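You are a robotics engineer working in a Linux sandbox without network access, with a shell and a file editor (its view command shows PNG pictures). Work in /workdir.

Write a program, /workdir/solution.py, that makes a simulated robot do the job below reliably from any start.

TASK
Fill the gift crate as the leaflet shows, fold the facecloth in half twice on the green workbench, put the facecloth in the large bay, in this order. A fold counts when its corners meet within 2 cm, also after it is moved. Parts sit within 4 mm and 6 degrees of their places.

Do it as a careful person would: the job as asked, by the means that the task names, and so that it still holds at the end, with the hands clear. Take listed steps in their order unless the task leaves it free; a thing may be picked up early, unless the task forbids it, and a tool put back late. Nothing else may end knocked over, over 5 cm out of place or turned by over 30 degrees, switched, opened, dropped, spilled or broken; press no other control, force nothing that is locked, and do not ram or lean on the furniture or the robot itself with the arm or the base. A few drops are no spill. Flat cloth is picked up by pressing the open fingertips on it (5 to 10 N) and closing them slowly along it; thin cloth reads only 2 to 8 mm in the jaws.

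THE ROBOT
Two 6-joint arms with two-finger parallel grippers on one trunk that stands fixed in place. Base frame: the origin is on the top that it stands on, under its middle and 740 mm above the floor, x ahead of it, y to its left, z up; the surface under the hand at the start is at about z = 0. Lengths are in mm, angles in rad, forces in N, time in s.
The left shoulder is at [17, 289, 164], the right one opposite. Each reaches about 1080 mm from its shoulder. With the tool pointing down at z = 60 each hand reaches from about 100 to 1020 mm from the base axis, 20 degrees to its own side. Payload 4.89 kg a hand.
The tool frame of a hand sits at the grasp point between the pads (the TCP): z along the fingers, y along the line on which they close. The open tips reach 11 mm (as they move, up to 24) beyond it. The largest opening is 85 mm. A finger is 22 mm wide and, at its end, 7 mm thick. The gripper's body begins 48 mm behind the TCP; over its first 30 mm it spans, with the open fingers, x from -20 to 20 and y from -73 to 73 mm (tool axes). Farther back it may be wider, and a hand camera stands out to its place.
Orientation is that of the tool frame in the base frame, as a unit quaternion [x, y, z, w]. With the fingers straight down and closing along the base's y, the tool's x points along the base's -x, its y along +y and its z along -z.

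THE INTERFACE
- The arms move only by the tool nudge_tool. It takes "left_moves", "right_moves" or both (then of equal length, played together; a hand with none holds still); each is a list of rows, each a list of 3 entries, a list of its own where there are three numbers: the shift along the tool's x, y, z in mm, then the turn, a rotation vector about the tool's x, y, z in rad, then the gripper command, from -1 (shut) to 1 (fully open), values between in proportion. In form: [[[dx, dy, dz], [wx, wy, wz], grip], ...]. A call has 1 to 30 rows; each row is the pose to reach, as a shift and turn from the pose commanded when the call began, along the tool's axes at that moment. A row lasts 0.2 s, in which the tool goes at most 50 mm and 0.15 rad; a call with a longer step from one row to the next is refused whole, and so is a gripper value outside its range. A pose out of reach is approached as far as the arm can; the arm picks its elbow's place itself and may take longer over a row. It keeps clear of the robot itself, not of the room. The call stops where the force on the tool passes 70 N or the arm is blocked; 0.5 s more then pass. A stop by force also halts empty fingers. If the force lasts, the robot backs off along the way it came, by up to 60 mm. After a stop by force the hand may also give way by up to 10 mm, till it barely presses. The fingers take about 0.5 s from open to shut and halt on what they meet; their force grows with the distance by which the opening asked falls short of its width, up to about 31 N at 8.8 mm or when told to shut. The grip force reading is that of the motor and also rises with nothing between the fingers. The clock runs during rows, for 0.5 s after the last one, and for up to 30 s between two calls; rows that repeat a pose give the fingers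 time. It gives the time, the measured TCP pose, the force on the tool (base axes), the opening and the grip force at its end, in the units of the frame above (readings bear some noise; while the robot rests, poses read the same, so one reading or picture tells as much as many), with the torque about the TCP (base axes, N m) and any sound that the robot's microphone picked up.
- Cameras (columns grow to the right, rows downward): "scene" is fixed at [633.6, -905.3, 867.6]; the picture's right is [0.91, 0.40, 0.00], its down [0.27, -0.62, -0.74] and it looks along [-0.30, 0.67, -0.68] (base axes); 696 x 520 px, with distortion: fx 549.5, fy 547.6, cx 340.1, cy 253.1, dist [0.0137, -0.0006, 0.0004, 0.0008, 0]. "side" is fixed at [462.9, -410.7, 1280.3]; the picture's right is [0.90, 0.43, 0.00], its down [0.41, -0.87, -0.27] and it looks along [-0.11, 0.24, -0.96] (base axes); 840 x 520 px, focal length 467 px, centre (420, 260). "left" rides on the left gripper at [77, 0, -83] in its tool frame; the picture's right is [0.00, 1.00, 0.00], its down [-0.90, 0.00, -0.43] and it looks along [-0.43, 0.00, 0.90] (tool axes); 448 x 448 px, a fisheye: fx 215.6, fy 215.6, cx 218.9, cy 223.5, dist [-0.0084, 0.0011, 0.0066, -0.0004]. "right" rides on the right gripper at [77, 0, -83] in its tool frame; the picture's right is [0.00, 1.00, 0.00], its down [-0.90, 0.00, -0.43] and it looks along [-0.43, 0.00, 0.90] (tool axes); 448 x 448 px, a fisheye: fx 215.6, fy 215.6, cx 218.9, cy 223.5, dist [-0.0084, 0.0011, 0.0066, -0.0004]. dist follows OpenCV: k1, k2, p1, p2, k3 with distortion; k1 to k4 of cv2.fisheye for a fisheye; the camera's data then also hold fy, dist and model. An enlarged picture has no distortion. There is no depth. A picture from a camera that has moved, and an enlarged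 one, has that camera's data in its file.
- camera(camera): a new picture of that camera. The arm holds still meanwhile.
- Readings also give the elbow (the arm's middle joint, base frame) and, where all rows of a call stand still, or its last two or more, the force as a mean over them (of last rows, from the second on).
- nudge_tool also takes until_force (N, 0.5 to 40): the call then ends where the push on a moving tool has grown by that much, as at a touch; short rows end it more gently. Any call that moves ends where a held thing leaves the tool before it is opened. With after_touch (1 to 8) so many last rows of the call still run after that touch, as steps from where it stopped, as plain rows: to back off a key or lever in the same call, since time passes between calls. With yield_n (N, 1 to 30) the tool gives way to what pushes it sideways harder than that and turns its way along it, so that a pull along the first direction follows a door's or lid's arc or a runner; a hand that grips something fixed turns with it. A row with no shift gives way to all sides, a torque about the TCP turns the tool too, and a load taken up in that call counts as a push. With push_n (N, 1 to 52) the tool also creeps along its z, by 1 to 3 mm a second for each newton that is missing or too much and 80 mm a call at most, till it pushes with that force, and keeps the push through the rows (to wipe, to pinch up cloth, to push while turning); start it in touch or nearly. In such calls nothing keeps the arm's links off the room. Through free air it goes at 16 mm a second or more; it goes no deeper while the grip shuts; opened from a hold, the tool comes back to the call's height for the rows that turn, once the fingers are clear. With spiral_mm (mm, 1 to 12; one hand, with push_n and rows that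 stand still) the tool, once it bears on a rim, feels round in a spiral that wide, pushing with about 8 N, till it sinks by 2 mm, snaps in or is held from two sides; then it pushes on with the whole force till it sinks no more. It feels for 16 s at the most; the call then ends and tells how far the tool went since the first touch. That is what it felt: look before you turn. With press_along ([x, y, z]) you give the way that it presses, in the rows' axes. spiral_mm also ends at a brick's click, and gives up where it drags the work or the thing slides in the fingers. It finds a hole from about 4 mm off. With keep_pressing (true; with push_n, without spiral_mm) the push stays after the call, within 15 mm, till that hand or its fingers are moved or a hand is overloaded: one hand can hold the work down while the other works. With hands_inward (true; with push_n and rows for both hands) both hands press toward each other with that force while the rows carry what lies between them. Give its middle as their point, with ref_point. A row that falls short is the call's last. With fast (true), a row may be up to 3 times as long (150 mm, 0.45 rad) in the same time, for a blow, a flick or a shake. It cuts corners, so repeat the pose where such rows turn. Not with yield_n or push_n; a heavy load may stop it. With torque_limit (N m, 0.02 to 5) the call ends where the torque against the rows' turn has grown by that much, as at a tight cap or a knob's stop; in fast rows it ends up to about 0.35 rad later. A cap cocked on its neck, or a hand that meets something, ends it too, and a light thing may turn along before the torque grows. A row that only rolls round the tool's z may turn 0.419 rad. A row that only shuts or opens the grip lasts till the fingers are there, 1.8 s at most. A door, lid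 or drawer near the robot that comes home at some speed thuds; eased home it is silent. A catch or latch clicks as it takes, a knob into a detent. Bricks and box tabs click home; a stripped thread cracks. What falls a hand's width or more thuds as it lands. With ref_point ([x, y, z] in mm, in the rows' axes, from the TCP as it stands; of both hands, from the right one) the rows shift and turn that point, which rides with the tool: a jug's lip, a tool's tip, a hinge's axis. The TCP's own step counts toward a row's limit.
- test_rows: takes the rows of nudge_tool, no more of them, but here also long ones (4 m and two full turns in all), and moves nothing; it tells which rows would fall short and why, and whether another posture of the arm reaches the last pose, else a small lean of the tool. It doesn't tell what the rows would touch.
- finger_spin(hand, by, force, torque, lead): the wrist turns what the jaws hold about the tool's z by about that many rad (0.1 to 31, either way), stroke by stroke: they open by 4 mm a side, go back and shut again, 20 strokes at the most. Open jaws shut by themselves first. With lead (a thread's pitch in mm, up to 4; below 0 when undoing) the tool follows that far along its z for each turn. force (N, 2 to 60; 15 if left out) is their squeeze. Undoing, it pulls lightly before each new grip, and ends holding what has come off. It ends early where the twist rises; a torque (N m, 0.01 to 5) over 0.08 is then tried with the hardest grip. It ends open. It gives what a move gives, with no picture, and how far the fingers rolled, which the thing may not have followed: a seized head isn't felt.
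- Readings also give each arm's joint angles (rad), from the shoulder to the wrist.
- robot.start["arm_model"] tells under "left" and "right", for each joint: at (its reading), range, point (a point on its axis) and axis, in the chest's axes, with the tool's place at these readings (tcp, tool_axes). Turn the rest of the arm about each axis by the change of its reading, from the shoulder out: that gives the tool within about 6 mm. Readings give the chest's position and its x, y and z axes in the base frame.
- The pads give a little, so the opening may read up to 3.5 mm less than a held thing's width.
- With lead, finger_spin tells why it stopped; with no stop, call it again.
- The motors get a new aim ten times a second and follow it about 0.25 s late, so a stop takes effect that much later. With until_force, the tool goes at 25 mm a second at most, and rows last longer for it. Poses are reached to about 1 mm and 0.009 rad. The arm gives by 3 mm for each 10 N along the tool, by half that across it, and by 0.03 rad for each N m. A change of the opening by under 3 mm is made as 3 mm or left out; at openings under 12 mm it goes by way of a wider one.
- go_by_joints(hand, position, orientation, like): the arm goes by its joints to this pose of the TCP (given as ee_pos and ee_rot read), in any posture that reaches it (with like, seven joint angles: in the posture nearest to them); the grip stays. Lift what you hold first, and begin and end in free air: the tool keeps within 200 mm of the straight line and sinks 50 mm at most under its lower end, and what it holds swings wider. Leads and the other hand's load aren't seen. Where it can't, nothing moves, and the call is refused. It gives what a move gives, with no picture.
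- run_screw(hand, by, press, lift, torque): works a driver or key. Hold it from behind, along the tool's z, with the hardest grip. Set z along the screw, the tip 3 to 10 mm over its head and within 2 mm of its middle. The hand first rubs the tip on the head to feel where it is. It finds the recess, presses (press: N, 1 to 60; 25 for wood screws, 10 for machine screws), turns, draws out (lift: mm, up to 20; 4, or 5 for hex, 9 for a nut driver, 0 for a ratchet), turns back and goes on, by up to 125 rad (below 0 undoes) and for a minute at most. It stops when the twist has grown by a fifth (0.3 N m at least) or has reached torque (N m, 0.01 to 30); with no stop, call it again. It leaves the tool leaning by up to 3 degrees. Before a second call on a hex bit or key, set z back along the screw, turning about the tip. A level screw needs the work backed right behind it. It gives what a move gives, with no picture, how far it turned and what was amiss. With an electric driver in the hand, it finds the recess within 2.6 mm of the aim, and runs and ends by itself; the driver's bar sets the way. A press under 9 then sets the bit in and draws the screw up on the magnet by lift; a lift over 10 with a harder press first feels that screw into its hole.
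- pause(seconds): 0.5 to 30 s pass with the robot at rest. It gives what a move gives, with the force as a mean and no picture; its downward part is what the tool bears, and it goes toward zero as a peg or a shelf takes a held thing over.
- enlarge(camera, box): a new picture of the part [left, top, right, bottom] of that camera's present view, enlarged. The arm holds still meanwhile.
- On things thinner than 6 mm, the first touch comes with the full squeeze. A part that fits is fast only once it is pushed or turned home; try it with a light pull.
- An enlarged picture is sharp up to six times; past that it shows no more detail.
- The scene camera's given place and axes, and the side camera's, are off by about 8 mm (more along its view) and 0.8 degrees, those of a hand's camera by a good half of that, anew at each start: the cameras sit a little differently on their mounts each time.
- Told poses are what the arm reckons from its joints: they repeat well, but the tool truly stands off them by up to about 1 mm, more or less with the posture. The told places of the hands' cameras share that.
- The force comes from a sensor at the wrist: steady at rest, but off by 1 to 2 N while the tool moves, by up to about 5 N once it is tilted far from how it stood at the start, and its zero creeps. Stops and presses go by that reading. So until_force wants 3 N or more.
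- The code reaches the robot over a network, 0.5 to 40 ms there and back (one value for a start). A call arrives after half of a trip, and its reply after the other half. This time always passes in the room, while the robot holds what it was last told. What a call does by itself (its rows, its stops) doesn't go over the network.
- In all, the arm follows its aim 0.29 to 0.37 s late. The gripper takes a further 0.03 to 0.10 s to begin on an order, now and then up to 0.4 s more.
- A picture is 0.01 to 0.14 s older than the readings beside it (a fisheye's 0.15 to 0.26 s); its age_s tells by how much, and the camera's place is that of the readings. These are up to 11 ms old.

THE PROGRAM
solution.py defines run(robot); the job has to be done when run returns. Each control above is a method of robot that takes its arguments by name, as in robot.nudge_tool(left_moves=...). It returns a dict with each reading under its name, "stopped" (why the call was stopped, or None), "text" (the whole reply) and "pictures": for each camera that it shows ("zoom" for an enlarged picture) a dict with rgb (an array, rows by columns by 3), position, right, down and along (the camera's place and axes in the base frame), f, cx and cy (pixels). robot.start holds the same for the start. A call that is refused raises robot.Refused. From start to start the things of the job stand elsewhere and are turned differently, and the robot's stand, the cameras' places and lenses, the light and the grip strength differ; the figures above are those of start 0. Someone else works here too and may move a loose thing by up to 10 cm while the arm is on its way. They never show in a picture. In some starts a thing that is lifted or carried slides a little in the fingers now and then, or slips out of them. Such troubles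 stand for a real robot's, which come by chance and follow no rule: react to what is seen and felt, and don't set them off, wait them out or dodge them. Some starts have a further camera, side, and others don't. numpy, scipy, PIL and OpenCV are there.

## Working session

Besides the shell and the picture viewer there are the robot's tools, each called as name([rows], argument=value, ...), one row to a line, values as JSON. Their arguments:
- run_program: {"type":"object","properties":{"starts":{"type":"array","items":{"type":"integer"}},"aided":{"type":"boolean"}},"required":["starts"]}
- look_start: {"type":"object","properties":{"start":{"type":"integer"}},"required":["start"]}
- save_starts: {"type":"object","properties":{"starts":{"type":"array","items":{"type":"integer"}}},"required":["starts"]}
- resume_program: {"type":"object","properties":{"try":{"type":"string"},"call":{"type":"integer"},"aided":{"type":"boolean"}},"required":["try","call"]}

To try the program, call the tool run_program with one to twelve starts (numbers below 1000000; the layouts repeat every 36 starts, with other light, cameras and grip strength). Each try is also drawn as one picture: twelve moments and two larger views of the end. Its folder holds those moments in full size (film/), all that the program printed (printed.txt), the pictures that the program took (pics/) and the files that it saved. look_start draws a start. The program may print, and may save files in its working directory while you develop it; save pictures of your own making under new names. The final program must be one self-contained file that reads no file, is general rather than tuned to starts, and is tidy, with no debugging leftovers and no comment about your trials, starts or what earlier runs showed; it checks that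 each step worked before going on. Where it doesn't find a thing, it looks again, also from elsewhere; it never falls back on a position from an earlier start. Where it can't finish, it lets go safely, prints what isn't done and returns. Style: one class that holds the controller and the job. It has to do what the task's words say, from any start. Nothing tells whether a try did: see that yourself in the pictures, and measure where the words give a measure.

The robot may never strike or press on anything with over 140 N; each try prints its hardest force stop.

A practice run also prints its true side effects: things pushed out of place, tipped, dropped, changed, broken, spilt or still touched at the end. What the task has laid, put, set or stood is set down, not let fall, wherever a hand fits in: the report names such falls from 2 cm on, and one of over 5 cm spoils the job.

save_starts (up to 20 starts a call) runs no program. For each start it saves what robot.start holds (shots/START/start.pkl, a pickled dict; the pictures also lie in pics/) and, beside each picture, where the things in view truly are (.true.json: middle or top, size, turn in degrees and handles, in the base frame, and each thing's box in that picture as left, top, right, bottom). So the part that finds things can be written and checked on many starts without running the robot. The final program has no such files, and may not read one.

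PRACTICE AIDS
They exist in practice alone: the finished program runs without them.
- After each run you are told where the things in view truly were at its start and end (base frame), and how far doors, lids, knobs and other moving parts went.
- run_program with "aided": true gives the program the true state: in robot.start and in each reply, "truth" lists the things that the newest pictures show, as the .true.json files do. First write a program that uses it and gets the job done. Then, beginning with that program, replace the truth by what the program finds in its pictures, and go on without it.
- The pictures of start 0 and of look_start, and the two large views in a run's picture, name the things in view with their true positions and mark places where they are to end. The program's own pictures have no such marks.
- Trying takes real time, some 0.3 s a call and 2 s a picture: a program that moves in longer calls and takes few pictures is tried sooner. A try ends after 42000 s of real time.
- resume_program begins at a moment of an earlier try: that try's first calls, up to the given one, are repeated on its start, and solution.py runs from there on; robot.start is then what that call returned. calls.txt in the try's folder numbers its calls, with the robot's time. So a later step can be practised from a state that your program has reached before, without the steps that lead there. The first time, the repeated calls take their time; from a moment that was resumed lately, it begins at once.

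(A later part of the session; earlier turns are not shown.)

```bash
cd /workdir; sed -n 1,330p parts/40_cloth.py
```

```text
    # ------------------------------------------------------------------ seeing the cloth

    def find_cloth(self):
        """The middle of the cloth, searched for from one place after another."""
        for eye in ((480.0, 330.0), (560.0, 150.0), (420.0, 520.0), (520.0, -80.0)):
            self.travel("left", self.over("left", eye, 540.0, 0.0, 0.3), gap=FULL_GAP)
            view = self.look("left")
            self.widen_bench(view)
            for pixels in self.blobs(view, "pink", 7000.0, 150000.0):
                return self.on_level(view, pixels.mean(axis=0), 10.0) * [1.0, 1.0, 0.0]
        raise RuntimeError("the facecloth was not found")

    def cloth_outline(self, view, level):
        """The outline of the cloth on a level, anticlockwise in steps of 2 mm; None unless the view shows all of it."""
        pink = cv2.resize(self.shade(view, "pink"), None, fx=2, fy=2, interpolation=cv2.INTER_LINEAR) > 0.5
        contours = cv2.findContours(cv2.morphologyEx(pink.astype(np.uint8), cv2.MORPH_OPEN, np.ones((3, 3))),
                                    cv2.RETR_EXTERNAL, cv2.CHAIN_APPROX_NONE)[0]
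        if not contours:
            return None
        outline = self.on_level(view, (max(contours, key=cv2.contourArea)[:, 0] - 0.5) / 2, level)
        area = cv2.contourArea(outline[:, :2].astype(np.float32), True)
        if abs(area) < 7000.0 or not self.visible(view, outline).all():
            return None
        outline = ndimage.gaussian_filter1d(outline[::int(np.sign(area))], 1.5, axis=0, mode="wrap") * [1.0, 1.0, 0.0]
        closed = np.r_[outline, outline[:1]]
        run = np.r_[0.0, np.cumsum(np.linalg.norm(np.diff(closed, axis=0), axis=1))]
        return np.stack([np.interp(np.arange(0.0, run[-1], 2.0), run, column) for column in closed.T], axis=1)

    def see_cloth(self, half=230.0, level=4.0):
        """Look at the cloth from above and give its outline."""
        self.park("right")
        for _ in range(4):
            middle = self.find_cloth() if self.cloth is None else self.cloth
            eyes = [middle + [x, 0.0, z] for z in (500.0, 440.0) for x in (0.0, -60.0, 60.0, -120.0)]
            views = self.look_from("left", eyes, self.patch(middle, half, half), 0.0)
            outline = self.cloth_outline(views[0], level) if views else None
            self.cloth = None if outline is None else (outline.min(axis=0) + outline.max(axis=0)) / 2
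            if outline is not None and np.linalg.norm(self.cloth - middle) < 70.0:
                return outline
            half = 270.0
        raise RuntimeError("the facecloth cannot be made out")

    def tip(self, outline, index):
        """An outline at one of its places: the lines to both sides, and how much it looks like a corner of the cloth."""
        sides, crookedness = {}, 0.0
        for sense in (1, -1):
            points = outline[(index + sense * np.arange(3, 24)) % len(outline)]
            way = np.linalg.svd(points - points.mean(axis=0), full_matrices=False)[2][0]
            sides[sense] = way * np.sign(way @ (points[-1] - points[0]))
            crookedness += np.std(points @ np.cross(UP, way))
        angle = (self.bearing(sides[-1]) - self.bearing(sides[1])) % (2 * np.pi)
        return {"index": index, "point": outline[index], "sides": sides, "angle": angle,
                "merit": -abs(angle - np.pi / 2) - 0.3 * crookedness}

    @staticmethod
    def inner_angles(outline):
        angles = 0.0
        for steps in (6, 14):
            ahead, behind = np.roll(outline, -steps, axis=0) - outline, np.roll(outline, steps, axis=0) - outline
            angles = angles + (np.arctan2(behind[:, 1], behind[:, 0]) - np.arctan2(ahead[:, 1], ahead[:, 0])) % (2 * np.pi) / 2
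        return angles

    def cloth_tips(self, outline):
        """The pointed places of an outline, the likeliest corner first."""
        angles = self.inner_angles(outline)
        indices = np.flatnonzero((angles == ndimage.minimum_filter1d(angles, 21, mode="wrap")) & (angles < 2.45))
        return sorted((self.tip(outline, index) for index in indices), key=lambda tip: -tip["merit"])

    def neighbours(self, outline):
        """Pairs of places that may be the two ends of one edge, the likeliest first; the outline runs from the one to the other.

        A hem that lies free is as long as the cloth is wide, and has no notch where other folds come over it.
        """
        tips, pairs, notches = self.cloth_tips(outline), [], np.maximum(self.inner_angles(outline) - np.pi - 0.2, 0.0)
        ends = list(itertools.permutations(tips, 2))
        ends += [(tip, self.tip(outline, (tip["index"] + sense * 125) % len(outline)))[::sense] for tip in tips[:2] for sense in (1, -1)]
        for first, second in ends:
            steps = np.arange(1 + (second["index"] - first["index"]) % len(outline))
            if 130.0 < np.linalg.norm(second["point"] - first["point"]) < CLOTH_SIDE + 25.0:
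                worse, better = sorted((first["merit"], second["merit"]))
                pairs.append((0.7 * worse + 1.5 * better - abs(2.0 * len(steps) - CLOTH_SIDE) / 70.0
                              - 2.0 * notches[(first["index"] + steps) % len(outline)].max(), first, second))
        return [pair[1:] for pair in sorted(pairs, key=lambda pair: -pair[0])]

    @staticmethod
    def rectangle(outline):
        """The places where an outline comes nearest to the corners of its bounding rectangle, and how well it fills that."""
        points = outline[:, :2].astype(np.float32)
        frame = cv2.minAreaRect(points)
        indices = np.sort(cdist(cv2.boxPoints(frame), points).argmin(axis=1))
        return outline[indices], cv2.contourArea(points) / np.prod(frame[1])

    # ------------------------------------------------------------------ handling the cloth with both hands

    def pinch_place(self, tip, sense, inset):
        """Where the fingers pinch near a tip, and the way along the held edge, which leaves the tip in this sense."""
        along = tip["sides"][sense]
        inward = self.turn(UP * sense * np.arctan2(inset, PINCH_ASIDE) * min(tip["angle"] / (np.pi / 2), 1.0)) @ along
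        return tip["point"] + np.hypot(PINCH_ASIDE, inset) * inward, along

    def pinch_pose(self, hand, place, along, lean, tilt, flip=0):
        """The pose with the shut fingertips at a place, closing across a way, leant and then tilted."""
        axes = self.turn([*tilt, 0.0]) @ self.axes(self.at(place, None, self.bearing(along) + flip * np.pi, lean))
        return self.pose_of(hand, place - self.tip_reach(0.0) * axes[:, 2], axes)

    def cloth_room(self, hand, pose):
        """The clearance of a hand that works the cloth; its wrist, which lies low when it tilts, keeps well off the things."""
        return self.clearance(hand, pose, PINCH_GAP - 8.0, spare=20.0)

    def leans(self, hand, place, along, free):
        """The leans that a hand may take: to pinch, or where its tilt is not free, only such as keep its fingertips level."""
        leans = [np.zeros(2)] + [self.lean_to(along, angle) for angle in (0.15, -0.15, 0.3, -0.3, 0.45, -0.45, 0.6, -0.6)]
        if free and place[2] > 50.0:
            leans += [self.lean_to(place - self.base(hand), angle) for angle in (0.15, 0.3, 0.45, 0.6)]
        if free and place[2] > 0.0:
            leans += [lean + self.lean_to(np.cross(UP, along), tilt) for lean in leans[:7] for tilt in (0.25, -0.25)]
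        return leans

    def stance(self, places, flips):
        """Poses of the hands for these places, ways and tilts, leant as little as will do; None if no lean helps."""
        options = [[(lean @ lean, hand, self.pinch_pose(hand, place, along, lean, tilt, flips[hand]), {}) for lean in self.leans(hand, place, along, not tilt.any())]
                   for hand, (place, along, tilt) in places.items()]
        for choice in sorted(itertools.product(*options), key=lambda choice: sum(option[0] for option in choice)):
            for _, hand, pose, known in choice:
                if not known:
                    known.update(clear=self.cloth_room(hand, pose) > 5.0, arm=self.arm_spheres(hand, pose, PINCH_GAP))
            if all(option[3]["clear"] for option in choice) and (len(choice) < 2 or self.spheres_apart(choice[0][3]["arm"], choice[1][3]["arm"]) > 32.0):
                return {hand: pose for _, hand, pose, _ in choice}
        return None

    def stances(self, stations, flips):
        """The stances at a row of stations; None unless they and the ways between them are clear."""
        found = []
        for places in stations:
            found.append(self.stance(places, flips))
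            if found[-1] is None:
                return None
        for before, after in zip(found, found[1:]):
            if any(abs(after[hand][5] - pose[5]) > np.pi for hand, pose in before.items()):
                return None
            for share in (0.25, 0.5, 0.75):
                poses = {hand: pose + share * (after[hand] - pose) for hand, pose in before.items()}
                if (min(self.cloth_room(hand, pose) for hand, pose in poses.items()) < 2.0
                        or (len(poses) > 1 and self.arms_apart(poses, PINCH_GAP) < 24.0)):
                    return None
        return found

    def edge(self, corners):
        """The edge from one corner to the next, as its middle and heading; ahead of it, to its left, lies the cloth."""
        return np.r_[(corners[0][:2] + corners[1][:2]) / 2, self.bearing(corners[1] - corners[0])]

    def by_edge(self, edge, along=0.0, ahead=0.0, height=0.0):
        return np.r_[edge[:2], height] + along * self.heading(edge[2]) + ahead * self.heading(edge[2] + np.pi / 2)

    def moved_edge(self, edge, along=0.0, ahead=0.0, turn=0.0):
        return np.r_[self.by_edge(edge, along, ahead)[:2], edge[2] + turn]

    def blend(self, first, second, share):
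        return first + share * (np.r_[second[:2], self.wrap(second[2], first[2])] - first)

    def station(self, offsets, edge, ahead, height, tilt=0.0):
        """The places of hands at these offsets along an edge, so far ahead of it and above it, with the fingertips swung ahead by the tilts."""
        return {hand: (self.by_edge(edge, offset, ahead, height), -np.copysign(1.0, offset) * self.heading(edge[2]),
                       self.lean_to(self.heading(edge[2] + np.pi / 2), angle))
                for (hand, offset), angle in zip(offsets.items(), np.broadcast_to(tilt, len(offsets)))}

    def plan_lead(self, stations, holding=False):
        """Stances for a row of stations, with the hands turned as they hold the cloth or else so that they lean least; None if there are none."""
        plans = filter(None, (self.stances(stations, dict(zip(HANDS, flips))) for flips in itertools.product((0, 1), repeat=2)))
        plans = [plan for plan in plans if not holding or all(abs(pose[5] - self.pose(hand)[5]) < 1.5 for hand, pose in plan[0].items())]
        return min(plans, default=None, key=lambda plan: sum(np.linalg.norm(pose[3:5]) for stance in plan for pose in stance.values()))

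    def in_reach(self, stances):
        """Whether the robot itself finds that its hands can go through these stances from where they stand."""
        moves = {}
        for hand in stances[0]:
            place, axes = self.tool(hand)
            moves[hand + "_moves"] = [self.row(hand, axes.T @ (stance[hand][:3] - place), Rotation.from_matrix(axes.T @ self.axes(stance[hand])).as_rotvec())
                                      for stance in stances]
        try:
            return "every row is in reach" in self.robot.test_rows(**moves)["text"]
        except self.robot.Refused:
            return False

    def begin_lead(self, plans, gap):
        """Bring the open hands over the start of the first of these plans that the robot can follow, and give that plan."""
        for plan in itertools.islice(plans, 6):
            self.come_over(plan["stances"][1], gap)
            if self.in_reach(plan["stances"]):
                return plan
        raise RuntimeError("the hands cannot take the facecloth where it lies")

    def course(self, hand, stations, lean, flip):
        """One hand's poses at a row of stations with one lean throughout, and its arm all along the way; None unless that is clear."""
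        poses = [self.pinch_pose(hand, place, along, self.lean_to(along, lean), tilt, flip) for place, along, tilt in (places[hand] for places in stations)]
        way = poses[::-1] + [pose + share * (after - pose) for pose, after in zip(poses, poses[1:]) for share in (1 / 3, 2 / 3)]
        if np.abs(np.diff(poses, axis=0)[:, 5]).max() > np.pi or not all(self.cloth_room(hand, pose) > 4.0 for pose in way):
            return None
        return {"hand": hand, "lean": lean, "poses": poses, "arms": [self.arm_spheres(hand, pose, PINCH_GAP) for pose in way]}

    def steady_leads(self, stations):
        """Rows of stances for a row of stations in which each hand keeps its lean, the least leant first."""
        options = []
        for hand in list(stations[0])[::-1]:
            courses = (self.course(hand, stations, lean, flip) for lean in (0.0, 0.15, -0.15, 0.3, -0.3, 0.45, -0.45, 0.6, -0.6) for flip in (0, 1))
            options.insert(0, list(filter(None, courses)))
            if not options[0]:
                return
        for choice in sorted(itertools.product(*options), key=lambda choice: sum(course["lean"]**2 for course in choice)):
            if len(choice) < 2 or all(self.spheres_apart(*arms) > 26.0 for arms in zip(choice[0]["arms"], choice[1]["arms"])):
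                yield [{course["hand"]: course["poses"][number] for course in choice} for number in range(len(stations))]

    def station_room(self, places):
        """The room of both arms at a station, with the leans that suit best."""
        options = []
        for hand, (place, along, tilt) in places.items():
            poses = {lean: self.pinch_pose(hand, place, along, self.lean_to(along, lean), tilt) for lean in (0.0, 0.2, 0.45)}
            options.append([(self.clearance(hand, pose, PINCH_GAP), lean, self.arm_spheres(hand, pose, PINCH_GAP)) for lean, pose in poses.items()])
        return max(min(left[0], right[0], self.spheres_apart(left[2], right[2]) - 25.0) - 10.0 * (left[1] + right[1])
                   if min(left[0], right[0]) > -50.0 else -100.0 for left, right in itertools.product(*options))

    def bench_free(self, line, depth):
        """How much bare bench lies around cloth of this depth that is laid ahead of a line."""
        others = np.r_[self.obstacles["crate"][::3], self.obstacles["leaflet"][:29], self.obstacles["leaflet"][28:260:29], self.rings([(0.0, 110.0)]) + self.base("left")]
        half, axes, middle = np.array([CLOTH_SIDE / 2, depth / 2]), self.turn(UP * line[2]), self.by_edge(line, 0.0, depth / 2)
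        return min(self.bench_room(middle + self.patch(0.0, *half) @ axes.T), (np.abs((others - middle) @ axes)[:, :2] - half).max(axis=1).min())

    def lane_station(self, lane, width, along, height):
        """Both hands across a lane, the right one near its edge."""
        return self.station({"left": width, "right": -0.0}, self.moved_edge(lane, along, PINCH_ASIDE, np.pi / 2), 0.0, height)

    def choose_lane(self):
        """The line on the left of the crate beside which the cloth can lie flat with the most room for both arms."""
        options = []
        for x, angle in itertools.product(np.arange(380.0, 560.0, 20.0), (0.0, -0.2, -0.4, -0.6, -0.8)):
            lanes = [np.array([x, self.things["crate"]["place"][1] + y, angle]) for y in np.arange(130.0, 340.0, 5.0)]
            for lane in [lane for lane in lanes if self.bench_free(lane, CLOTH_SIDE) > 15.0][:7:3]:
                room = min(self.bench_free(lane, CLOTH_SIDE) - 10.0, 25.0)
                for along, height in ((135.0, 0.0), (-115.0, 0.0), (175.0, 280.0), (-115.0, 90.0)):
                    room = min(room, self.station_room(self.lane_station(lane, CLOTH_SIDE - 2 * PINCH_ASIDE, along, height))) if room > -15.0 else room
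                options.append((room - np.linalg.norm(lane[:2] - self.base("right")[:2]) / 40.0, lane))
        if not options:
            raise RuntimeError("there is no room on the bench to fold the facecloth")
        return max(options, key=lambda option: option[0])[1]

    def strip_fits(self, hem):
        """Whether the hands can finish the first fold and make the second with the lower hem on this line."""
        return any(self.second_folds(self.ahead_of(hem, CLOTH_SIDE, 143.0))) and bool(self.plan_lead(self.return_path(hem)))

    def strip_lines(self):
        """Lines on the left of the crate along which the hems can lie after the first fold, the roomiest first."""
        options = []
        for x, angle in itertools.product(np.arange(320.0, 520.0, 20.0), (0.0, -0.2, -0.4, -0.6, -0.8)):
            lines = [np.array([x, self.things["crate"]["place"][1] + y, angle]) for y in np.arange(130.0, 340.0, 5.0)]
            for line in [line for line in lines if self.bench_free(line, CLOTH_SIDE / 2) > 26.0][:7:3]:
                stations = [self.station({"left": 50.0, "right": -50.0}, self.moved_edge(line, along, CLOTH_SIDE / 4, np.pi / 2), 0.0, height, P["tilt2"])
                            for along, height in ((CLOTH_SIDE / 2 - 11.0, 0.0), (-CLOTH_SIDE / 2, 50.0))]
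                room = min(self.station_room(places) for places in stations + self.return_path(line)[-2:-1])
                options.append((min(room, 40.0) - np.linalg.norm(line[:2] - self.base("right")[:2]) / 40.0, line))
        for _, line in sorted(options, key=lambda option: -option[0])[:16]:
            if all(self.strip_fits(self.moved_edge(line, *off)) for off in ((0.0, -8.0), (-10.0, 0.0), (10.0, 0.0), (0.0, 8.0))):
                yield line

    def make_room_to_fold(self, home):
        """Choose where to fold. The leaflet, which belongs at a place, is slid aside if it would stand in the right arm's way there."""
        for shift in ((0.0, 0.0), (45.0, 0.0), (20.0, -180.0), (45.0, -100.0), (45.0, -180.0), (20.0, -260.0), (70.0, -100.0), (45.0, -260.0), (70.0, -260.0)):
            leaflet = self.things["leaflet"]
            way = np.r_[home[:2] + shift - leaflet["place"][:2], 0.0]
            if np.linalg.norm(way) > 20.0:
                fits = self.leaflet_fits(way)
                self.note("leaflet", dict(leaflet, place=leaflet["place"] + way))
                enough = fits and len(list(itertools.islice(self.strip_lines(), 3))) == 3
                self.note("leaflet", leaflet)
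                if not enough or not self.slide_leaflet(way):
                    continue
            self.strips = list(itertools.islice(self.strip_lines(), 4))
            if len(self.strips) > 2:
                break
        if not self.strips:
            raise RuntimeError("there is no room on the bench to fold the facecloth")
        self.lane = self.choose_lane()

    def lead(self, stances, step=22.0):
        paths = {hand: [self.pose(hand)] for hand in stances[0]}
        for stance, (hand, path) in itertools.product(stances, paths.items()):
            path.append(self.near(stance[hand], path[-1]))
        if not self.drive({hand: path[1:] for hand, path in paths.items()}, step=step):
            raise RuntimeError(f"the arms were stopped: {self.now['stopped']}")

    def carry(self, stances, step=22.0):
        self.lead(stances, step)
        if any(self.opening(hand) < 1.0 for hand in stances[0]):
            raise RuntimeError("the fingers do not hold the facecloth")

    def moved(self, stance, shift):
        return {hand: self.shifted(pose, shift) for hand, pose in stance.items()}

    def come_over(self, high, gap):
        for hand in high:
            self.travel(hand, high[hand], gap=gap)

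    def touch(self, low):
        """Bring the open fingertips down on the cloth."""
        self.lead([self.moved(low, UP * 30.0)], 30.0)
        for hand, pose in low.items():
            self.move(hand, self.near(self.shifted(pose, -UP * 12.0), self.pose(hand)), step=4.0, until_force=4.0)

    def work_jaws(self, hands, gap, still, **options):
        """Open or shut the fingers slowly; the finger on one side stays where it is."""
        moves, first = {hand + "_moves": [] for hand in hands}, dict(self.gap)
        for share, hand in itertools.product(np.arange(-3, 13) / 8, hands):
            self.gap[hand] = first[hand] + (gap - first[hand]) * float(np.clip(share - 0.125, 0.0, 1.0))
            shift = np.sign(self.tool(hand)[1][:, 1] @ still) * (first[hand] - gap) / 2
            moves[hand + "_moves"].append(self.row(hand, (0.0, np.clip(share, 0.0, 1.0) * shift, 0.0)))
        if self.call("nudge_tool", **moves, **options)["stopped"]:
            self.set_gap(hands, gap, rows=2)

    def release_path(self, line, ahead, height, way=1.0):
        """Stops that set a held edge down at a place before a line, and then sweep the flap that was in the fingers onward."""
        return [(line, ahead + way * onward, height + rise) for onward, rise in ((0.0, 0.0), (14.0, 1.0), (26.0, 14.0), (28.0, 85.0))]

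    def lay_down(self, stances):
        """Go through stances that end with those of a release path, and let the cloth go on the way."""
        self.carry(stances[:-3], 12.0)
        self.set_gap(list(stances[0]), RELEASE_GAP, rows=3)
        self.lead(stances[-3:], 12.0)

    def spread_path(self, width, shorter=0.0):
        """Stations that hang the cloth over the far end of the lane and draw it down along that."""
```

```bash
cd /workdir; sed -n 330,660p parts/40_cloth.py; cat parts/90_job.py
```

```text
        """Stations that hang the cloth over the far end of the lane and draw it down along that."""
        length = CLOTH_SIDE - PINCH_INSET - PINCH_GAP / 2
        path = ((shorter - 25.0, length + 50.0), (shorter - 20.0, length + 8.0), (0.42 * length + shorter / 2, 0.8 * length), (0.75 * length, 0.52 * length),
                (length - 12.0, 55.0), (length + 10.0, 25.0), (length + 30.0, 50.0), (length + 30.0, 110.0))
        return [self.lane_station(self.lane, width, CLOTH_SIDE / 2 + 6.0 - along, height) for along, height in path]

    def spread_plans(self, pairs, inset):
        """Plans to lift the cloth by the edge between a pair of tips and to hang it over the lane, from where it can be drawn down."""
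        wide = CLOTH_SIDE - 2 * PINCH_ASIDE
        for (first, second), crossed in itertools.product(pairs, (1, -1)):
            places = (self.pinch_place(first, 1, inset), self.pinch_place(second, -1, inset))
            width = np.linalg.norm(places[0][0] - places[1][0])
            across = crossed * (places[1][0] - places[0][0]) @ self.heading(self.lane[2] + np.pi / 2) / width
            grips = dict(zip(HANDS[::-crossed], places))
            start = [{hand: (grips[hand][0] + UP * height, grips[hand][1], np.zeros(2)) for hand in HANDS} for height in (0.0, 90.0)]
            for along, shorter in ((0.0, 0.0), (70.0, 50.0)) if across > -0.5 and self.plan_lead(start) else ():
                hanging = [self.lane_station(self.lane, apart, along, wide + 30.0) for apart in (width, wide)]
                stances = self.plan_lead(start + hanging + self.spread_path(wide, shorter))
                if stances:
                    yield {"stances": stances, "along": along, "width": width, "inward": np.cross(UP, places[1][0] - places[0][0])}
                    break

    def spread(self, pairs, peel):
        """Lift the cloth by an edge, pull that straight and draw the cloth down in the lane.

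        A pinch takes all layers. To peel, one fingertip rests on the uppermost layer while the other pushes its edge up against it.
        """
        plan = self.begin_lead(self.spread_plans(pairs, P["reach1"] - PINCH_GAP / 2 if peel else PINCH_INSET), PINCH_GAP)
        self.touch(plan["stances"][0])
        if peel:
            self.work_jaws(HANDS, 0.0, plan["inward"], push_n=P["push1"])
        else:
            self.set_gap(HANDS, 0.0, rows=5, push_n=7.0)
        self.carry(plan["stances"][1:2])
        self.carry(plan["stances"][2:3])
        across, pose, wide = self.heading(self.lane[2] + np.pi / 2), self.pose("left"), CLOTH_SIDE - 2 * PINCH_ASIDE
        self.move("left", self.shifted(pose, (wide + 45.0 - plan["width"]) * across), step=5.0, until_force=4.0)
        width = plan["width"] + (self.pose("left") - pose)[:3] @ across - 6.0
        hanging = [self.lane_station(self.lane, width, plan["along"], wide + 30.0)]
        plans = (self.plan_lead(hanging + self.spread_path(width, shorter), holding=True) for shorter in (0.0, 30.0, 60.0, 100.0))
        stances = next((stances for stances in plans if stances and self.in_reach(stances)), None)
        if stances is None:
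            raise RuntimeError("the hands cannot draw the facecloth down")
        self.lead(stances[:-2])
        self.set_gap(HANDS, PINCH_GAP, rows=2)
        self.lead(stances[-2:])
        self.cloth = self.by_edge(self.lane, 0.0, CLOTH_SIDE / 2)

    def tug_plans(self, outline, outward):
        """Plans for the left hand to take a tip of the cloth, the farthest out in a direction first, and to draw it across the lane."""
        for tip in sorted(self.cloth_tips(outline), key=lambda tip: -tip["point"] @ outward):
            inward = self.unit(tip["sides"][1] + tip["sides"][-1])
            start = np.r_[tip["point"][:2], self.bearing(inward) - np.pi / 2]
            for beyond in (140.0, 70.0):
                end = np.r_[(self.by_edge(self.lane, 0.0, CLOTH_SIDE / 2) + beyond * inward)[:2], start[2]]
                path = [(start, 14.0, 0.0), (start, 14.0, 90.0), (start, 60.0, 110.0), (self.blend(start, end, 0.6), 0.0, 170.0), *self.release_path(end, 0.0, 25.0)]
                for stances in itertools.islice(self.steady_leads([self.station({"left": 0.0}, *stop) for stop in path]), 1):
                    yield {"stances": stances, "inward": inward}

    def tug(self, outline, outward):
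        """Peel the top layer up at a tip and draw it over the rest, which opens a fold and brings the cloth into the lane."""
        plan = self.begin_lead(self.tug_plans(outline, outward), PINCH_GAP)
        self.touch(plan["stances"][0])
        self.work_jaws(["left"], 0.0, plan["inward"], push_n=6.0)
        self.carry(plan["stances"][2:4], 18.0)
        self.lay_down(plan["stances"][4:])
        self.cloth = self.by_edge(self.lane, 0.0, CLOTH_SIDE / 2)

    def let_cloth_go(self):
        """Set the cloth down on the bare bench, wherever the hands have got to with it, and take them off it."""
        poses = {hand: self.pose(hand) for hand in HANDS if self.gap[hand] == 0.0}
        if poses:
            way = self.by_edge(self.lane, 0.0, CLOTH_SIDE / 2) - np.mean(list(poses.values()), axis=0)[:3]
            for share in (0.0, 0.3, 0.6, 1.0):
                low = {hand: self.at(pose[:3] + share * way, 55.0, pose[5]) for hand, pose in poses.items()}
                if all(self.clearance(hand, pose) > 10.0 for hand, pose in low.items()):
                    break
            self.drive({hand: [self.at(low[hand], max(pose[2], 120.0), pose[5], pose[3:5]), low[hand]] for hand, pose in poses.items()}, step=22.0)
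            self.set_gap(list(poses), PINCH_GAP, rows=2)
        for hand in HANDS:
            if self.pose(hand)[2] < 130.0:
                self.move(hand, self.at(self.pose(hand), 150.0, self.pose(hand)[5]), step=25.0)

    def corner_near(self, view, guess, outward, level=4.0):
        """The outermost point of the cloth in a level direction, near a guess; None if no corner is seen there."""
        span = np.arange(-55.0, 56.0)
        points = guess + np.stack(np.broadcast_arrays(span[:, None], span[None, :], level), axis=-1)
        pink = ndimage.binary_opening(self.sample(self.shade(view, "pink"), self.project(view, points)) > 0.5, np.ones((3, 3)))
        if not 0.02 < pink.mean() < 0.75:
            return None
        corner = points[pink][np.argsort(points[pink] @ outward)[-8:]].mean(axis=0) * [1.0, 1.0, 0.0]
        return corner if np.abs(corner - guess).max() < 50.0 and self.visible(view, corner + self.patch(0.0, 8.0, 8.0)).all() else None

    def top_corner(self, view, corner, ways, level):
        """The corner of the uppermost layer near a corner whose sides run these ways: going outward, the light first drops at its edges."""
        span, offsets, slopes = np.arange(-40.0, 90.0, 0.5), np.arange(-35.0, 45.0, 0.5), np.linspace(-0.3, 0.3, 21)
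        points = corner + UP * level + span[:, None, None] * ways[0] + span[None, :, None] * ways[1]
        light = np.log(self.sample(view["rgb"][..., 0].astype(np.float32), self.project(view, points)) + 8.0)
        light[~self.visible(view, points)] = np.nan
        drops = [np.nan_to_num(ndimage.gaussian_filter(image, (1.7, 2.0), order=(1, 0))) for image in (light, light.T)]
        found = np.zeros(2)
        for run in (np.arange(26.0, 50.0), np.arange(8.0, 34.0), np.arange(4.0, 24.0)):
            edges = []
            for drop, begin in zip(drops, found[::-1]):
                lines = np.broadcast_arrays(begin + run, offsets[:, None, None] + slopes[:, None] * (run - run.mean()))
                strengths = np.percentile(self.sample(drop, 2.0 * (np.stack(lines, axis=-1) - span[0])), 35, axis=2)
                best = strengths.max(axis=1)
                peaks = np.flatnonzero((best == ndimage.maximum_filter1d(best, 9)) & (best > 0.016))
                if not len(peaks):
                    return None
                edges.append(offsets[peaks[-1]] - slopes[strengths[peaks[-1]].argmax()] * min(run.mean(), 400.0 / run.mean()))
            found = np.array(edges)
        return corner + found @ ways

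    def see_corner(self, corners, number, level):
        """A corner of the folded cloth from close above: that of its uppermost layer, and then those that stand out farthest."""
        corner, ways = corners[number], np.array([self.unit(corners[(number + step) % 4] - corners[number]) for step in (1, -1)])
        eyes = [corner + inward * ways.sum(axis=0) + UP * height for height in (225.0, 275.0) for inward in (0.0, 25.0, -25.0)]
        for view in self.look_from("left", eyes, self.patch(corner + 10.0 * ways.sum(axis=0), 75.0, 75.0), 0.0):
            found = [self.top_corner(view, corner, ways, 1.5 * level + 3.0)]
            found += [self.corner_near(view, corner, -self.heading(angle)[:2] @ ways, level) for angle in (0.4, np.pi / 4, np.pi / 2 - 0.4)]
            if all(point is not None for point in found):
                return np.array(found)
        self.cloth = None
        raise RuntimeError("the facecloth does not lie as it did")

    def see_ends(self, hands, ends, level, within):
        """The ends of an edge of the cloth, as these hands see them near where they are expected; one that is hidden goes by the other."""
        edge, shifts = self.edge(ends), []
        for hand, end, sign in zip(hands, ends, (-1.0, 1.0)):
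            found = self.corner_near(self.look(hand, end, 60.0), end, self.by_edge(edge, sign, -1.0) - self.by_edge(edge), level)
            shifts.append(None if found is None or np.linalg.norm(found - end) > within else found - end)
        self.report("ends", ends, shifts)
        seen = [shift for shift in shifts if shift is not None]
        if not seen:
            self.cloth = None
            raise RuntimeError("the facecloth does not lie as it did")
        return ends + [seen[0] if shift is None else shift for shift in shifts]

    def ahead_of(self, line, width, depth):
        """The corners of cloth that lies ahead of a line, from the edge on that line on."""
        return np.array([self.by_edge(line, along * width / 2, ahead * depth) for along, ahead in ((-1, 0), (1, 0), (1, 1), (-1, 1))])

    def free_hem(self, outline):
        """The ends of the far hem, if the cloth is spread and that hem lies free; else None."""
        if cv2.contourArea(outline[:, :2].astype(np.float32)) > 0.64 * CLOTH_SIDE**2:
            for first, second in itertools.permutations([tip for tip in self.cloth_tips(outline) if tip["merit"] > -0.45], 2):
                hem, run = second["point"] - first["point"], 2.0 * ((second["index"] - first["index"]) % len(outline))
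                if CLOTH_SIDE - 15.0 < np.linalg.norm(hem) and run < CLOTH_SIDE + 16.0 and self.unit(hem) @ self.heading(self.lane[2] + np.pi / 2) > 0.85:
                    return np.array([first["point"], second["point"]])
        return None

    def hem_stations(self, stops, slack=0.0):
        half = (CLOTH_SIDE - slack) / 2 - P["aside1"] - 1.0
        return [self.station({"left": -half, "right": half}, *stop) for stop in stops]

    def return_path(self, hem):
        """Stations that bring the held hem back onto the lower one, a little towards its near end: in the second fold it lies inside, and gains."""
        line = self.moved_edge(hem, -P["shift"], 0.0, P["skew"] / CLOTH_SIDE)
        return self.hem_stations([(line, 115.0, 88.0), (line, P["flap1"] + 20.0, 50.0), *self.release_path(line, P["flap1"], P["high1"], -1.0)], P["slack"])

    def return_stances(self, ends):
        stances = self.plan_lead(self.return_path(self.edge(ends)), holding=True)
        if stances is None:
            raise RuntimeError("the hands cannot lay the hem down")
        return stances

    def landing_path(self, line):
        """Stations that lay the lower half of the hanging cloth down from a line."""
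        hanging = CLOTH_SIDE - P["reach1"] - 5.0
        return self.hem_stations([(line, ahead, hanging + rise) for ahead, rise in ((-8.0, 50.0), (-10.0, 6.0), (90.0, -38.0), (140.0, -95.0), (145.0, -145.0))])

    def first_folds(self, ends):
        """Plans to lift the cloth by the hem between these ends, lay its lower half down from a line and bring the hem back to that."""
        start, reach, half = self.edge(ends[::-1]), P["gap1"] / 2 - P["reach1"], np.linalg.norm(ends[1] - ends[0]) / 2 - P["aside1"]
        for line in self.strips:
            path = [(start, reach, 0.0), (start, reach, 90.0), (self.blend(start, line, 0.33), -10.0, 190.0), (self.blend(start, line, 0.67), -10.0, 270.0)]
            stances = self.plan_lead([self.station({"left": -half, "right": half}, *stop) for stop in path] + self.landing_path(line) + self.return_path(line))
            if stances:
                yield {"stances": stances, "line": line}

    def land(self, line, stances):
        """Lay the lower half of the hanging cloth down until its hem lies straight, near enough to a line; gives that hem's ends."""
        aim = line
        for _ in range(4):
            self.carry(stances, 18.0)
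            ends = self.see_ends(HANDS, self.ahead_of(line, CLOTH_SIDE, 0.0)[:2], 4.0, 48.0)
            if np.linalg.norm(ends[1] - ends[0]) > CLOTH_SIDE - 14.0 and self.strip_fits(self.edge(ends)):
                return ends
            aim = aim + np.clip(line - self.edge(ends), -15.0, 15.0) * [1.0, 1.0, 0.0]
            stances = self.plan_lead(self.landing_path(aim)[2::-2] + self.landing_path(aim)[1:], holding=True) or []
            if not stances:
                break
        raise RuntimeError("the lower hem does not come to lie as it should")

    def first_fold(self, ends):
        """Fold the cloth to a strip; gives the ends of its lower hem."""
        plan = self.begin_lead(self.first_folds(ends), P["gap1"])
        stances = plan["stances"]
        shifts = self.see_ends(HANDS[::-1], ends, 4.0, 16.0) - ends
        self.touch({hand: self.shifted(stances[0][hand], shift) for hand, shift in zip(HANDS[::-1], shifts)})
        self.work_jaws(HANDS, 0.0, self.heading(self.edge(ends)[2] + np.pi / 2), push_n=P["push1"])
        self.carry(stances[1:2])
        self.carry(stances[2:5])
        lower = self.land(plan["line"], stances[5:9])
        self.carry(self.return_stances(lower)[:2], 14.0)
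        lower = self.see_ends(HANDS, lower, 4.0, 14.0)
        self.lay_down(self.return_stances(lower)[1:])
        self.cloth = self.by_edge(self.edge(lower), 0.0, CLOTH_SIDE / 4)
        return lower

    def second_folds(self, corners):
        """Plans to lead the far end of the strip in an arc onto its near end. Its hems run from the first corner to the second."""
        width = np.linalg.norm(corners[2] + corners[3] - corners[0] - corners[1]) / 2
        goal, start = (self.moved_edge(np.r_[end[:2], self.bearing(corners[1] - corners[0]) + np.pi / 2], width / 2) for end in corners[:2])
        offsets, reach, flap = {"left": width / 2 - P["aside3"], "right": P["aside2"] - width / 2}, P["reach2"], P["flap2"]
        path = [(start, reach - P["gap2"] / 2, 0.0), (start, reach - P["gap2"] / 2, 80.0), (start, reach + 20.0, 45.0), (start, 95.0, 88.0), (start, 155.0, 106.0),
                (start, 215.0, 90.0), (goal, -flap - 20.0, 58.0), *self.release_path(goal, -flap, P["high2"])]
        for stances in itertools.islice(self.steady_leads([self.station(offsets, *stop, P["tilt2"]) for stop in path]), 2):
            yield {"stances": stances}

    def second_fold(self, corners):
        """Fold the strip in half."""
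        stances = self.begin_lead(self.second_folds(corners), P["gap2"])["stances"]
        self.see_ends(("right", "left"), corners[1:3], 8.0, 25.0)
        self.touch(stances[0])
        self.work_jaws(HANDS, 0.0, corners[0] - corners[1], push_n=P["push2"])
        self.carry(stances[2:4], 16.0)
        self.carry(stances[4:7], 16.0)
        self.lay_down(stances[7:])
        self.cloth = (3.0 * (corners[0] + corners[3]) + corners[1] + corners[2]) / 8.0

    def facing(self, outline, way):
        """The corners of the cloth, beginning with those of the edge that faces a way."""
        corners = self.rectangle(outline)[0]
        return np.roll(corners, -np.argmax((corners + np.roll(corners, -1, axis=0)) @ way), axis=0)

    def as_tips(self, first, second):
        """The ends of a straight edge as a pair of tips."""
        along = self.unit(second - first)
        return tuple({"point": point, "sides": {1: along, -1: -along}, "angle": np.pi / 2} for point in (first, second))

    def fold_twice(self, hem, allowed):
        """Make both folds and give the corners of the folded cloth, those of the second crease first.

        Where the cloth's own corners lie farther apart than allowed, or will after the second fold, it is spread again, which gives None.
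        """
        lower = self.first_fold(hem)
        along = self.unit(lower[1] - lower[0])
        ahead = np.cross(UP, along)
        corners = self.facing(self.see_cloth(level=8.0), -ahead)
        seen = np.array([self.see_corner(corners, number, 8.0) for number in (0, 1)])
        upper = seen[:, 0]
        apart = max(np.linalg.norm(upper - lower - [np.zeros(3), -INNER_GAIN * along], axis=1))
        strayed = max(cdist(points, [points[0], end]).min(axis=1).max() for points, end in zip(seen, lower))
        self.report("strip", lower, upper, apart, strayed)
        if not self.accept("strip", max(apart, 1.5 * strayed), allowed):
            self.spread([self.as_tips(*upper)], peel=True)
            return None
        self.second_fold(np.r_[lower + np.outer((upper - lower) @ ahead / 2, ahead), corners[2:]])
        corners = self.facing(self.see_cloth(level=15.0), along)
        seen = self.see_corner(corners, 3, 15.0)
        points = np.r_[seen, lower[:1], upper[:1]]
        self.report("packet", points, cdist(points, points).max())
        if not self.accept("packet", cdist(points, points).max(), allowed):
            self.spread([self.as_tips(corners[2], seen[0]), self.as_tips(seen[0], corners[0])], peel=True)
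            return None
        return corners

    def accept(self, stage, apart, allowed):
        return apart <= allowed

    def fold_cloth(self):
        """Spread the cloth until a hem lies free, and fold it twice. Gives the corners of the folded cloth, those of the second crease first."""
        allowed, failures, doubled = 16.5, 0, -1
        for attempt in range(36):
            try:
                outline = self.see_cloth()
                hem = None if failures else self.free_hem(outline)
                share = cv2.contourArea(outline[:, :2].astype(np.float32)) / CLOTH_SIDE**2
                doubled = max(doubled + 1, 2 * (self.rectangle(outline)[1] > 0.88)) if share < 0.6 else 0
                if hem is not None:
                    corners = self.fold_twice(hem, allowed)
                    if corners is not None:
                        return corners
                    allowed += 0.75 if allowed < 20.0 else 3.0
                elif failures % 3 == 2:
                    self.tug(outline, self.heading(2.4 * attempt))
                else:
                    pairs = self.neighbours(outline)[:5]
                    skipped = max(doubled - 2, 0) % 3
                    self.spread(pairs[skipped:] + pairs[:skipped], peel=doubled > 1)
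                failures = 0
            except RuntimeError as trouble:
                print("Trying again:", trouble)
                failures += 1
                self.let_cloth_go()
        raise RuntimeError("the facecloth could not be folded neatly")

    def put_away_plans(self, corners):
        """Plans to take the folded cloth by the crease between its first two corners and trail it over the left wall into the large bay."""
        crate, start = self.things["crate"], self.moved_edge(self.edge(corners), 0.0, P["reach3"])
        wall = np.r_[self.placed(crate, [27.0, CRATE_HALF[1], 0.0])[:2], self.bearing(crate["axes"][:, 0])]
        entry, open_place = self.moved_edge(wall, 0.0, 65.0), self.moved_edge(start, 0.0, -P["gap3"] / 2)
        path = [(open_place, 0.0, 0.0), (open_place, 0.0, 90.0), (start, -8.0, 28.0), (self.blend(start, entry, 0.5), 0.0, 30.0), (entry, 0.0, 36.0),
                (wall, 30.0, 64.0), (wall, -20.0, 66.0), (wall, -65.0, 52.0), (wall, -105.0, 36.0),
                (wall, -145.0, CRATE_FLOOR + 23.0), (wall, -152.0, CRATE_FLOOR + 37.0), (wall, -152.0, 120.0)]
        for hand in HANDS:
            stations = [self.station({hand: 0.0}, *stop, P["tilt3"]) for stop in path]
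            yield from ({"stances": stances} for stances in itertools.islice(self.steady_leads(stations), 3))

    def put_away(self, corners):
        """The inner fingertip holds the folded cloth down while the outer one turns its crease up against it; then it is trailed into the bay."""
        stances = self.begin_lead(self.put_away_plans(corners), P["gap3"])["stances"]
        hand, = stances[0]
        self.see_ends((hand, hand), corners[:2], 15.0, 16.0)
        self.touch(stances[0])
        self.work_jaws([hand], 0.0, self.heading(self.edge(corners)[2] + np.pi / 2), push_n=P["push3"])
        self.carry(stances[2:5], 14.0)
        self.carry(stances[5:9], 12.0)
        self.carry(stances[9:10], 12.0)
        self.set_gap(hand, 44.0, rows=3)
        self.lead(stances[10:], 16.0)
        self.cloth = self.placed(self.things["crate"], [27.0, 0.0, 0.0])

    # ------------------------------------------------------------------ the job

    def prepare(self):
        """Set the cameras right and learn where everything is."""
        for hand in HANDS:
            self.balance(self.as_view(self.start["pictures"][hand], hand))
        self.right_arms()
        self.overview()
        self.calibrate("left")
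        self.measure_leaflet("left")
        self.park("left")
        self.calibrate("right")

    def fill_crate(self):
        self.survey()
        home = self.things["leaflet"]["place"]
        self.make_room(self.loose())
        for step in STEPS:
            self.fill(step)
        shift = (home - self.things["leaflet"]["place"]) * [1.0, 1.0, 0.0]
        if np.linalg.norm(shift) > 20.0:
            self.slide_leaflet(shift)
```

```bash
cd /workdir; grep -n "def " parts/35_parts.py parts/30_scene.py parts/20_camera.py | sed 's/parts\///' | cut -c1-150; sed -n '/def leaflet_fits/,/def grasps/p' parts/35_parts.py | head -90
```

```text
35_parts.py:4:    def grips(self, thing):
35_parts.py:31:    def grip_pose(self, hand, thing, grip):
35_parts.py:34:    def backed(self, pose, distance):
35_parts.py:37:    def plan_pick(self, name, hands=HANDS[::-1]):
35_parts.py:56:    def pick(self, kind):
35_parts.py:93:    def take(self, hand, thing, grip, pose):
35_parts.py:114:    def back_off(self, hand, distance):
35_parts.py:119:    def check_hold(self, hand):
35_parts.py:125:    def carried(self, hand, pose=None):
35_parts.py:131:    def note_carried(self, hand, thing):
35_parts.py:135:    def holding_pose(self, hand, place, axes):
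35_parts.py:140:    def let_go(self, hand, spare=14.0, back=70.0):
35_parts.py:148:    def plan_hand_over(self, giver):
35_parts.py:172:    def hand_over(self, giver):
35_parts.py:191:    def seating_pose(self, hand, step, way, lift=0.0):
35_parts.py:201:    def plan_seating(self, hand, step):
35_parts.py:212:    def post_watcher(self, hand, step, way):
35_parts.py:224:    def aligned_views(self, hand, points):
35_parts.py:245:    def fit_carried(self, hand, views):
35_parts.py:261:    def measure_carried(self, hand):
35_parts.py:267:    def seat(self, hand, step, way):
35_parts.py:292:    def lower(self, hand, step, way):
35_parts.py:297:        def sink(level, force, step):
35_parts.py:311:    def rub(self, hand, radius, press, swing):
35_parts.py:318:    def withdraw(self, hand, step, way):
35_parts.py:329:    def in_place(self, hand, step):
35_parts.py:338:    def fill(self, step):
35_parts.py:359:    def recover(self, trouble):
35_parts.py:374:    def make_room(self, names):
35_parts.py:390:    def leaflet_fits(self, shift):
35_parts.py:397:        def apart(share):
35_parts.py:403:    def slide_leaflet(self, shift):
30_scene.py:4:    def surface(self, kind):
30_scene.py:6:        def grid(*spans):
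30_scene.py:21:    def note(self, name, thing):
30_scene.py:33:    def goal(self, step, lift=0.0):
30_scene.py:41:    def patch(middle, half_x, half_y):
30_scene.py:44:    def levelled(self, thing):
30_scene.py:48:    def rim(self):
30_scene.py:51:    def widen_bench(self, view):
30_scene.py:59:    def bench_room(self, points):
30_scene.py:63:    def overview(self):
30_scene.py:80:    def find_crate_again(self, hand):
30_scene.py:90:    def calibrate(self, hand):
30_scene.py:108:    def measure_leaflet(self, hand):
30_scene.py:118:    def survey(self, everywhere=False):
30_scene.py:147:    def loose(self, kind=None):
20_camera.py:4:    def lens_in_tool(self, hand):
20_camera.py:11:    def as_view(picture, camera):
20_camera.py:18:    def eye(self, view):
20_camera.py:23:    def project(self, view, points):
20_camera.py:35:    def rays(self, view, pixels):
20_camera.py:43:    def on_level(self, view, pixels, z):
20_camera.py:49:    def sample(image, pixels, outside=0.0):
20_camera.py:57:    def look(self, hand, points=None, margin=0.0):
20_camera.py:67:    def lens_view(self, hand, place, axes):
20_camera.py:72:    def box_round(self, hand, points, margin):
20_camera.py:85:    def over(self, hand, point, height, yaw=0.0, pitch=0.0):
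20_camera.py:90:    def vantage(self, hand, eyes, points, yaws=None, beside=()):
20_camera.py:108:    def look_from(self, hand, eyes, points, margin, yaws=None):
    def leaflet_fits(self, shift):
        """Whether the leaflet's foot meets nothing on its way; it also keeps off the place beside the crate where the parts are laid out."""
        leaflet = self.things["leaflet"]
        others = [cloud for name, cloud in self.obstacles.items() if name != "leaflet"]
        others += [self.rings([(0.0, 85.0)]) + self.base(hand) * [1.0, 1.0, 0.0] for hand in HANDS]
        others = np.concatenate(others + [self.things["crate"]["place"] + np.linspace([-155.0, -150.0, 0.0], [-155.0, -410.0, 0.0], 14)])

        def apart(share):
            local = (others[others[:, 2] < 45.0] - leaflet["place"] - share * shift) @ leaflet["axes"]
            return (np.abs(local[:, :2]) - [LEAFLET_FACE[0][0], LEAFLET_HALF]).max(axis=1).min()

        return min(apart(share) for share in (0.25, 0.5, 0.75, 1.0)) > min(apart(0.0) - 2.0, 10.0)

    def slide_leaflet(self, shift):
        """Take the leaflet by its top edge and slide it over the bench. False if neither hand can."""
        leaflet, best = self.things["leaflet"], (-np.inf, None)
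        (front, foot), (back, top) = LEAFLET_FACE
        down = self.unit([front - back, 0.0, foot - top])
        normal = np.cross(down, [0.0, 1.0, 0.0])
        for hand, y, swing, sign in itertools.product(HANDS, np.arange(-180.0, 181.0, 45.0), (0.0, 0.5, -0.5), (1.0, -1.0)):
            way = self.turn(swing * normal) @ down
            grip = {"place": np.array([back, y, top]) + 24.0 * down - 24.0 * way, "axes": np.c_[np.cross(sign * normal, way), sign * normal, way]}
            pose = self.grip_pose(hand, leaflet, grip)
            rooms = [self.clearance(hand, self.backed(pose, distance), only_arm=True) for distance in (0.0, 80.0)]
            self.note("leaflet", dict(leaflet, place=leaflet["place"] + shift))
            rooms += [self.clearance(hand, self.backed(self.shifted(pose, shift), distance), only_arm=True) for distance in (0.0, 80.0)]
            self.note("leaflet", leaflet)
            merit = (min(*rooms, 22.0) - abs(y) / 60.0 - 4.0 * abs(swing) - abs(self.twist(hand, pose))
                     - max(np.linalg.norm(pose[:3] - self.base(hand)) - 450.0, 0.0) / 50.0)
            if min(rooms) > 8.0 and merit > best[0]:
                best = (merit, (hand, pose))
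        if best[1] is None:
            return False
        hand, pose = best[1]
        self.travel(hand, self.backed(pose, 80.0), gap=50.0)
        self.go(hand, pose, step=15.0)
        self.set_gap(hand, 0.0, rows=6)
        pose = self.pose(hand)
        self.move(hand, self.shifted(pose, UP * 1.5), self.shifted(pose, shift + UP * 1.5), self.shifted(pose, shift), step=10.0)
        self.note("leaflet", dict(leaflet, place=leaflet["place"] + self.pose(hand)[:3] * [1, 1, 0] - pose[:3] * [1, 1, 0]))
        self.set_gap(hand, 40.0, rows=3)
        self.go(hand, self.backed(self.pose(hand), 80.0), step=20.0)
        self.measure_leaflet(hand)
        return True
```

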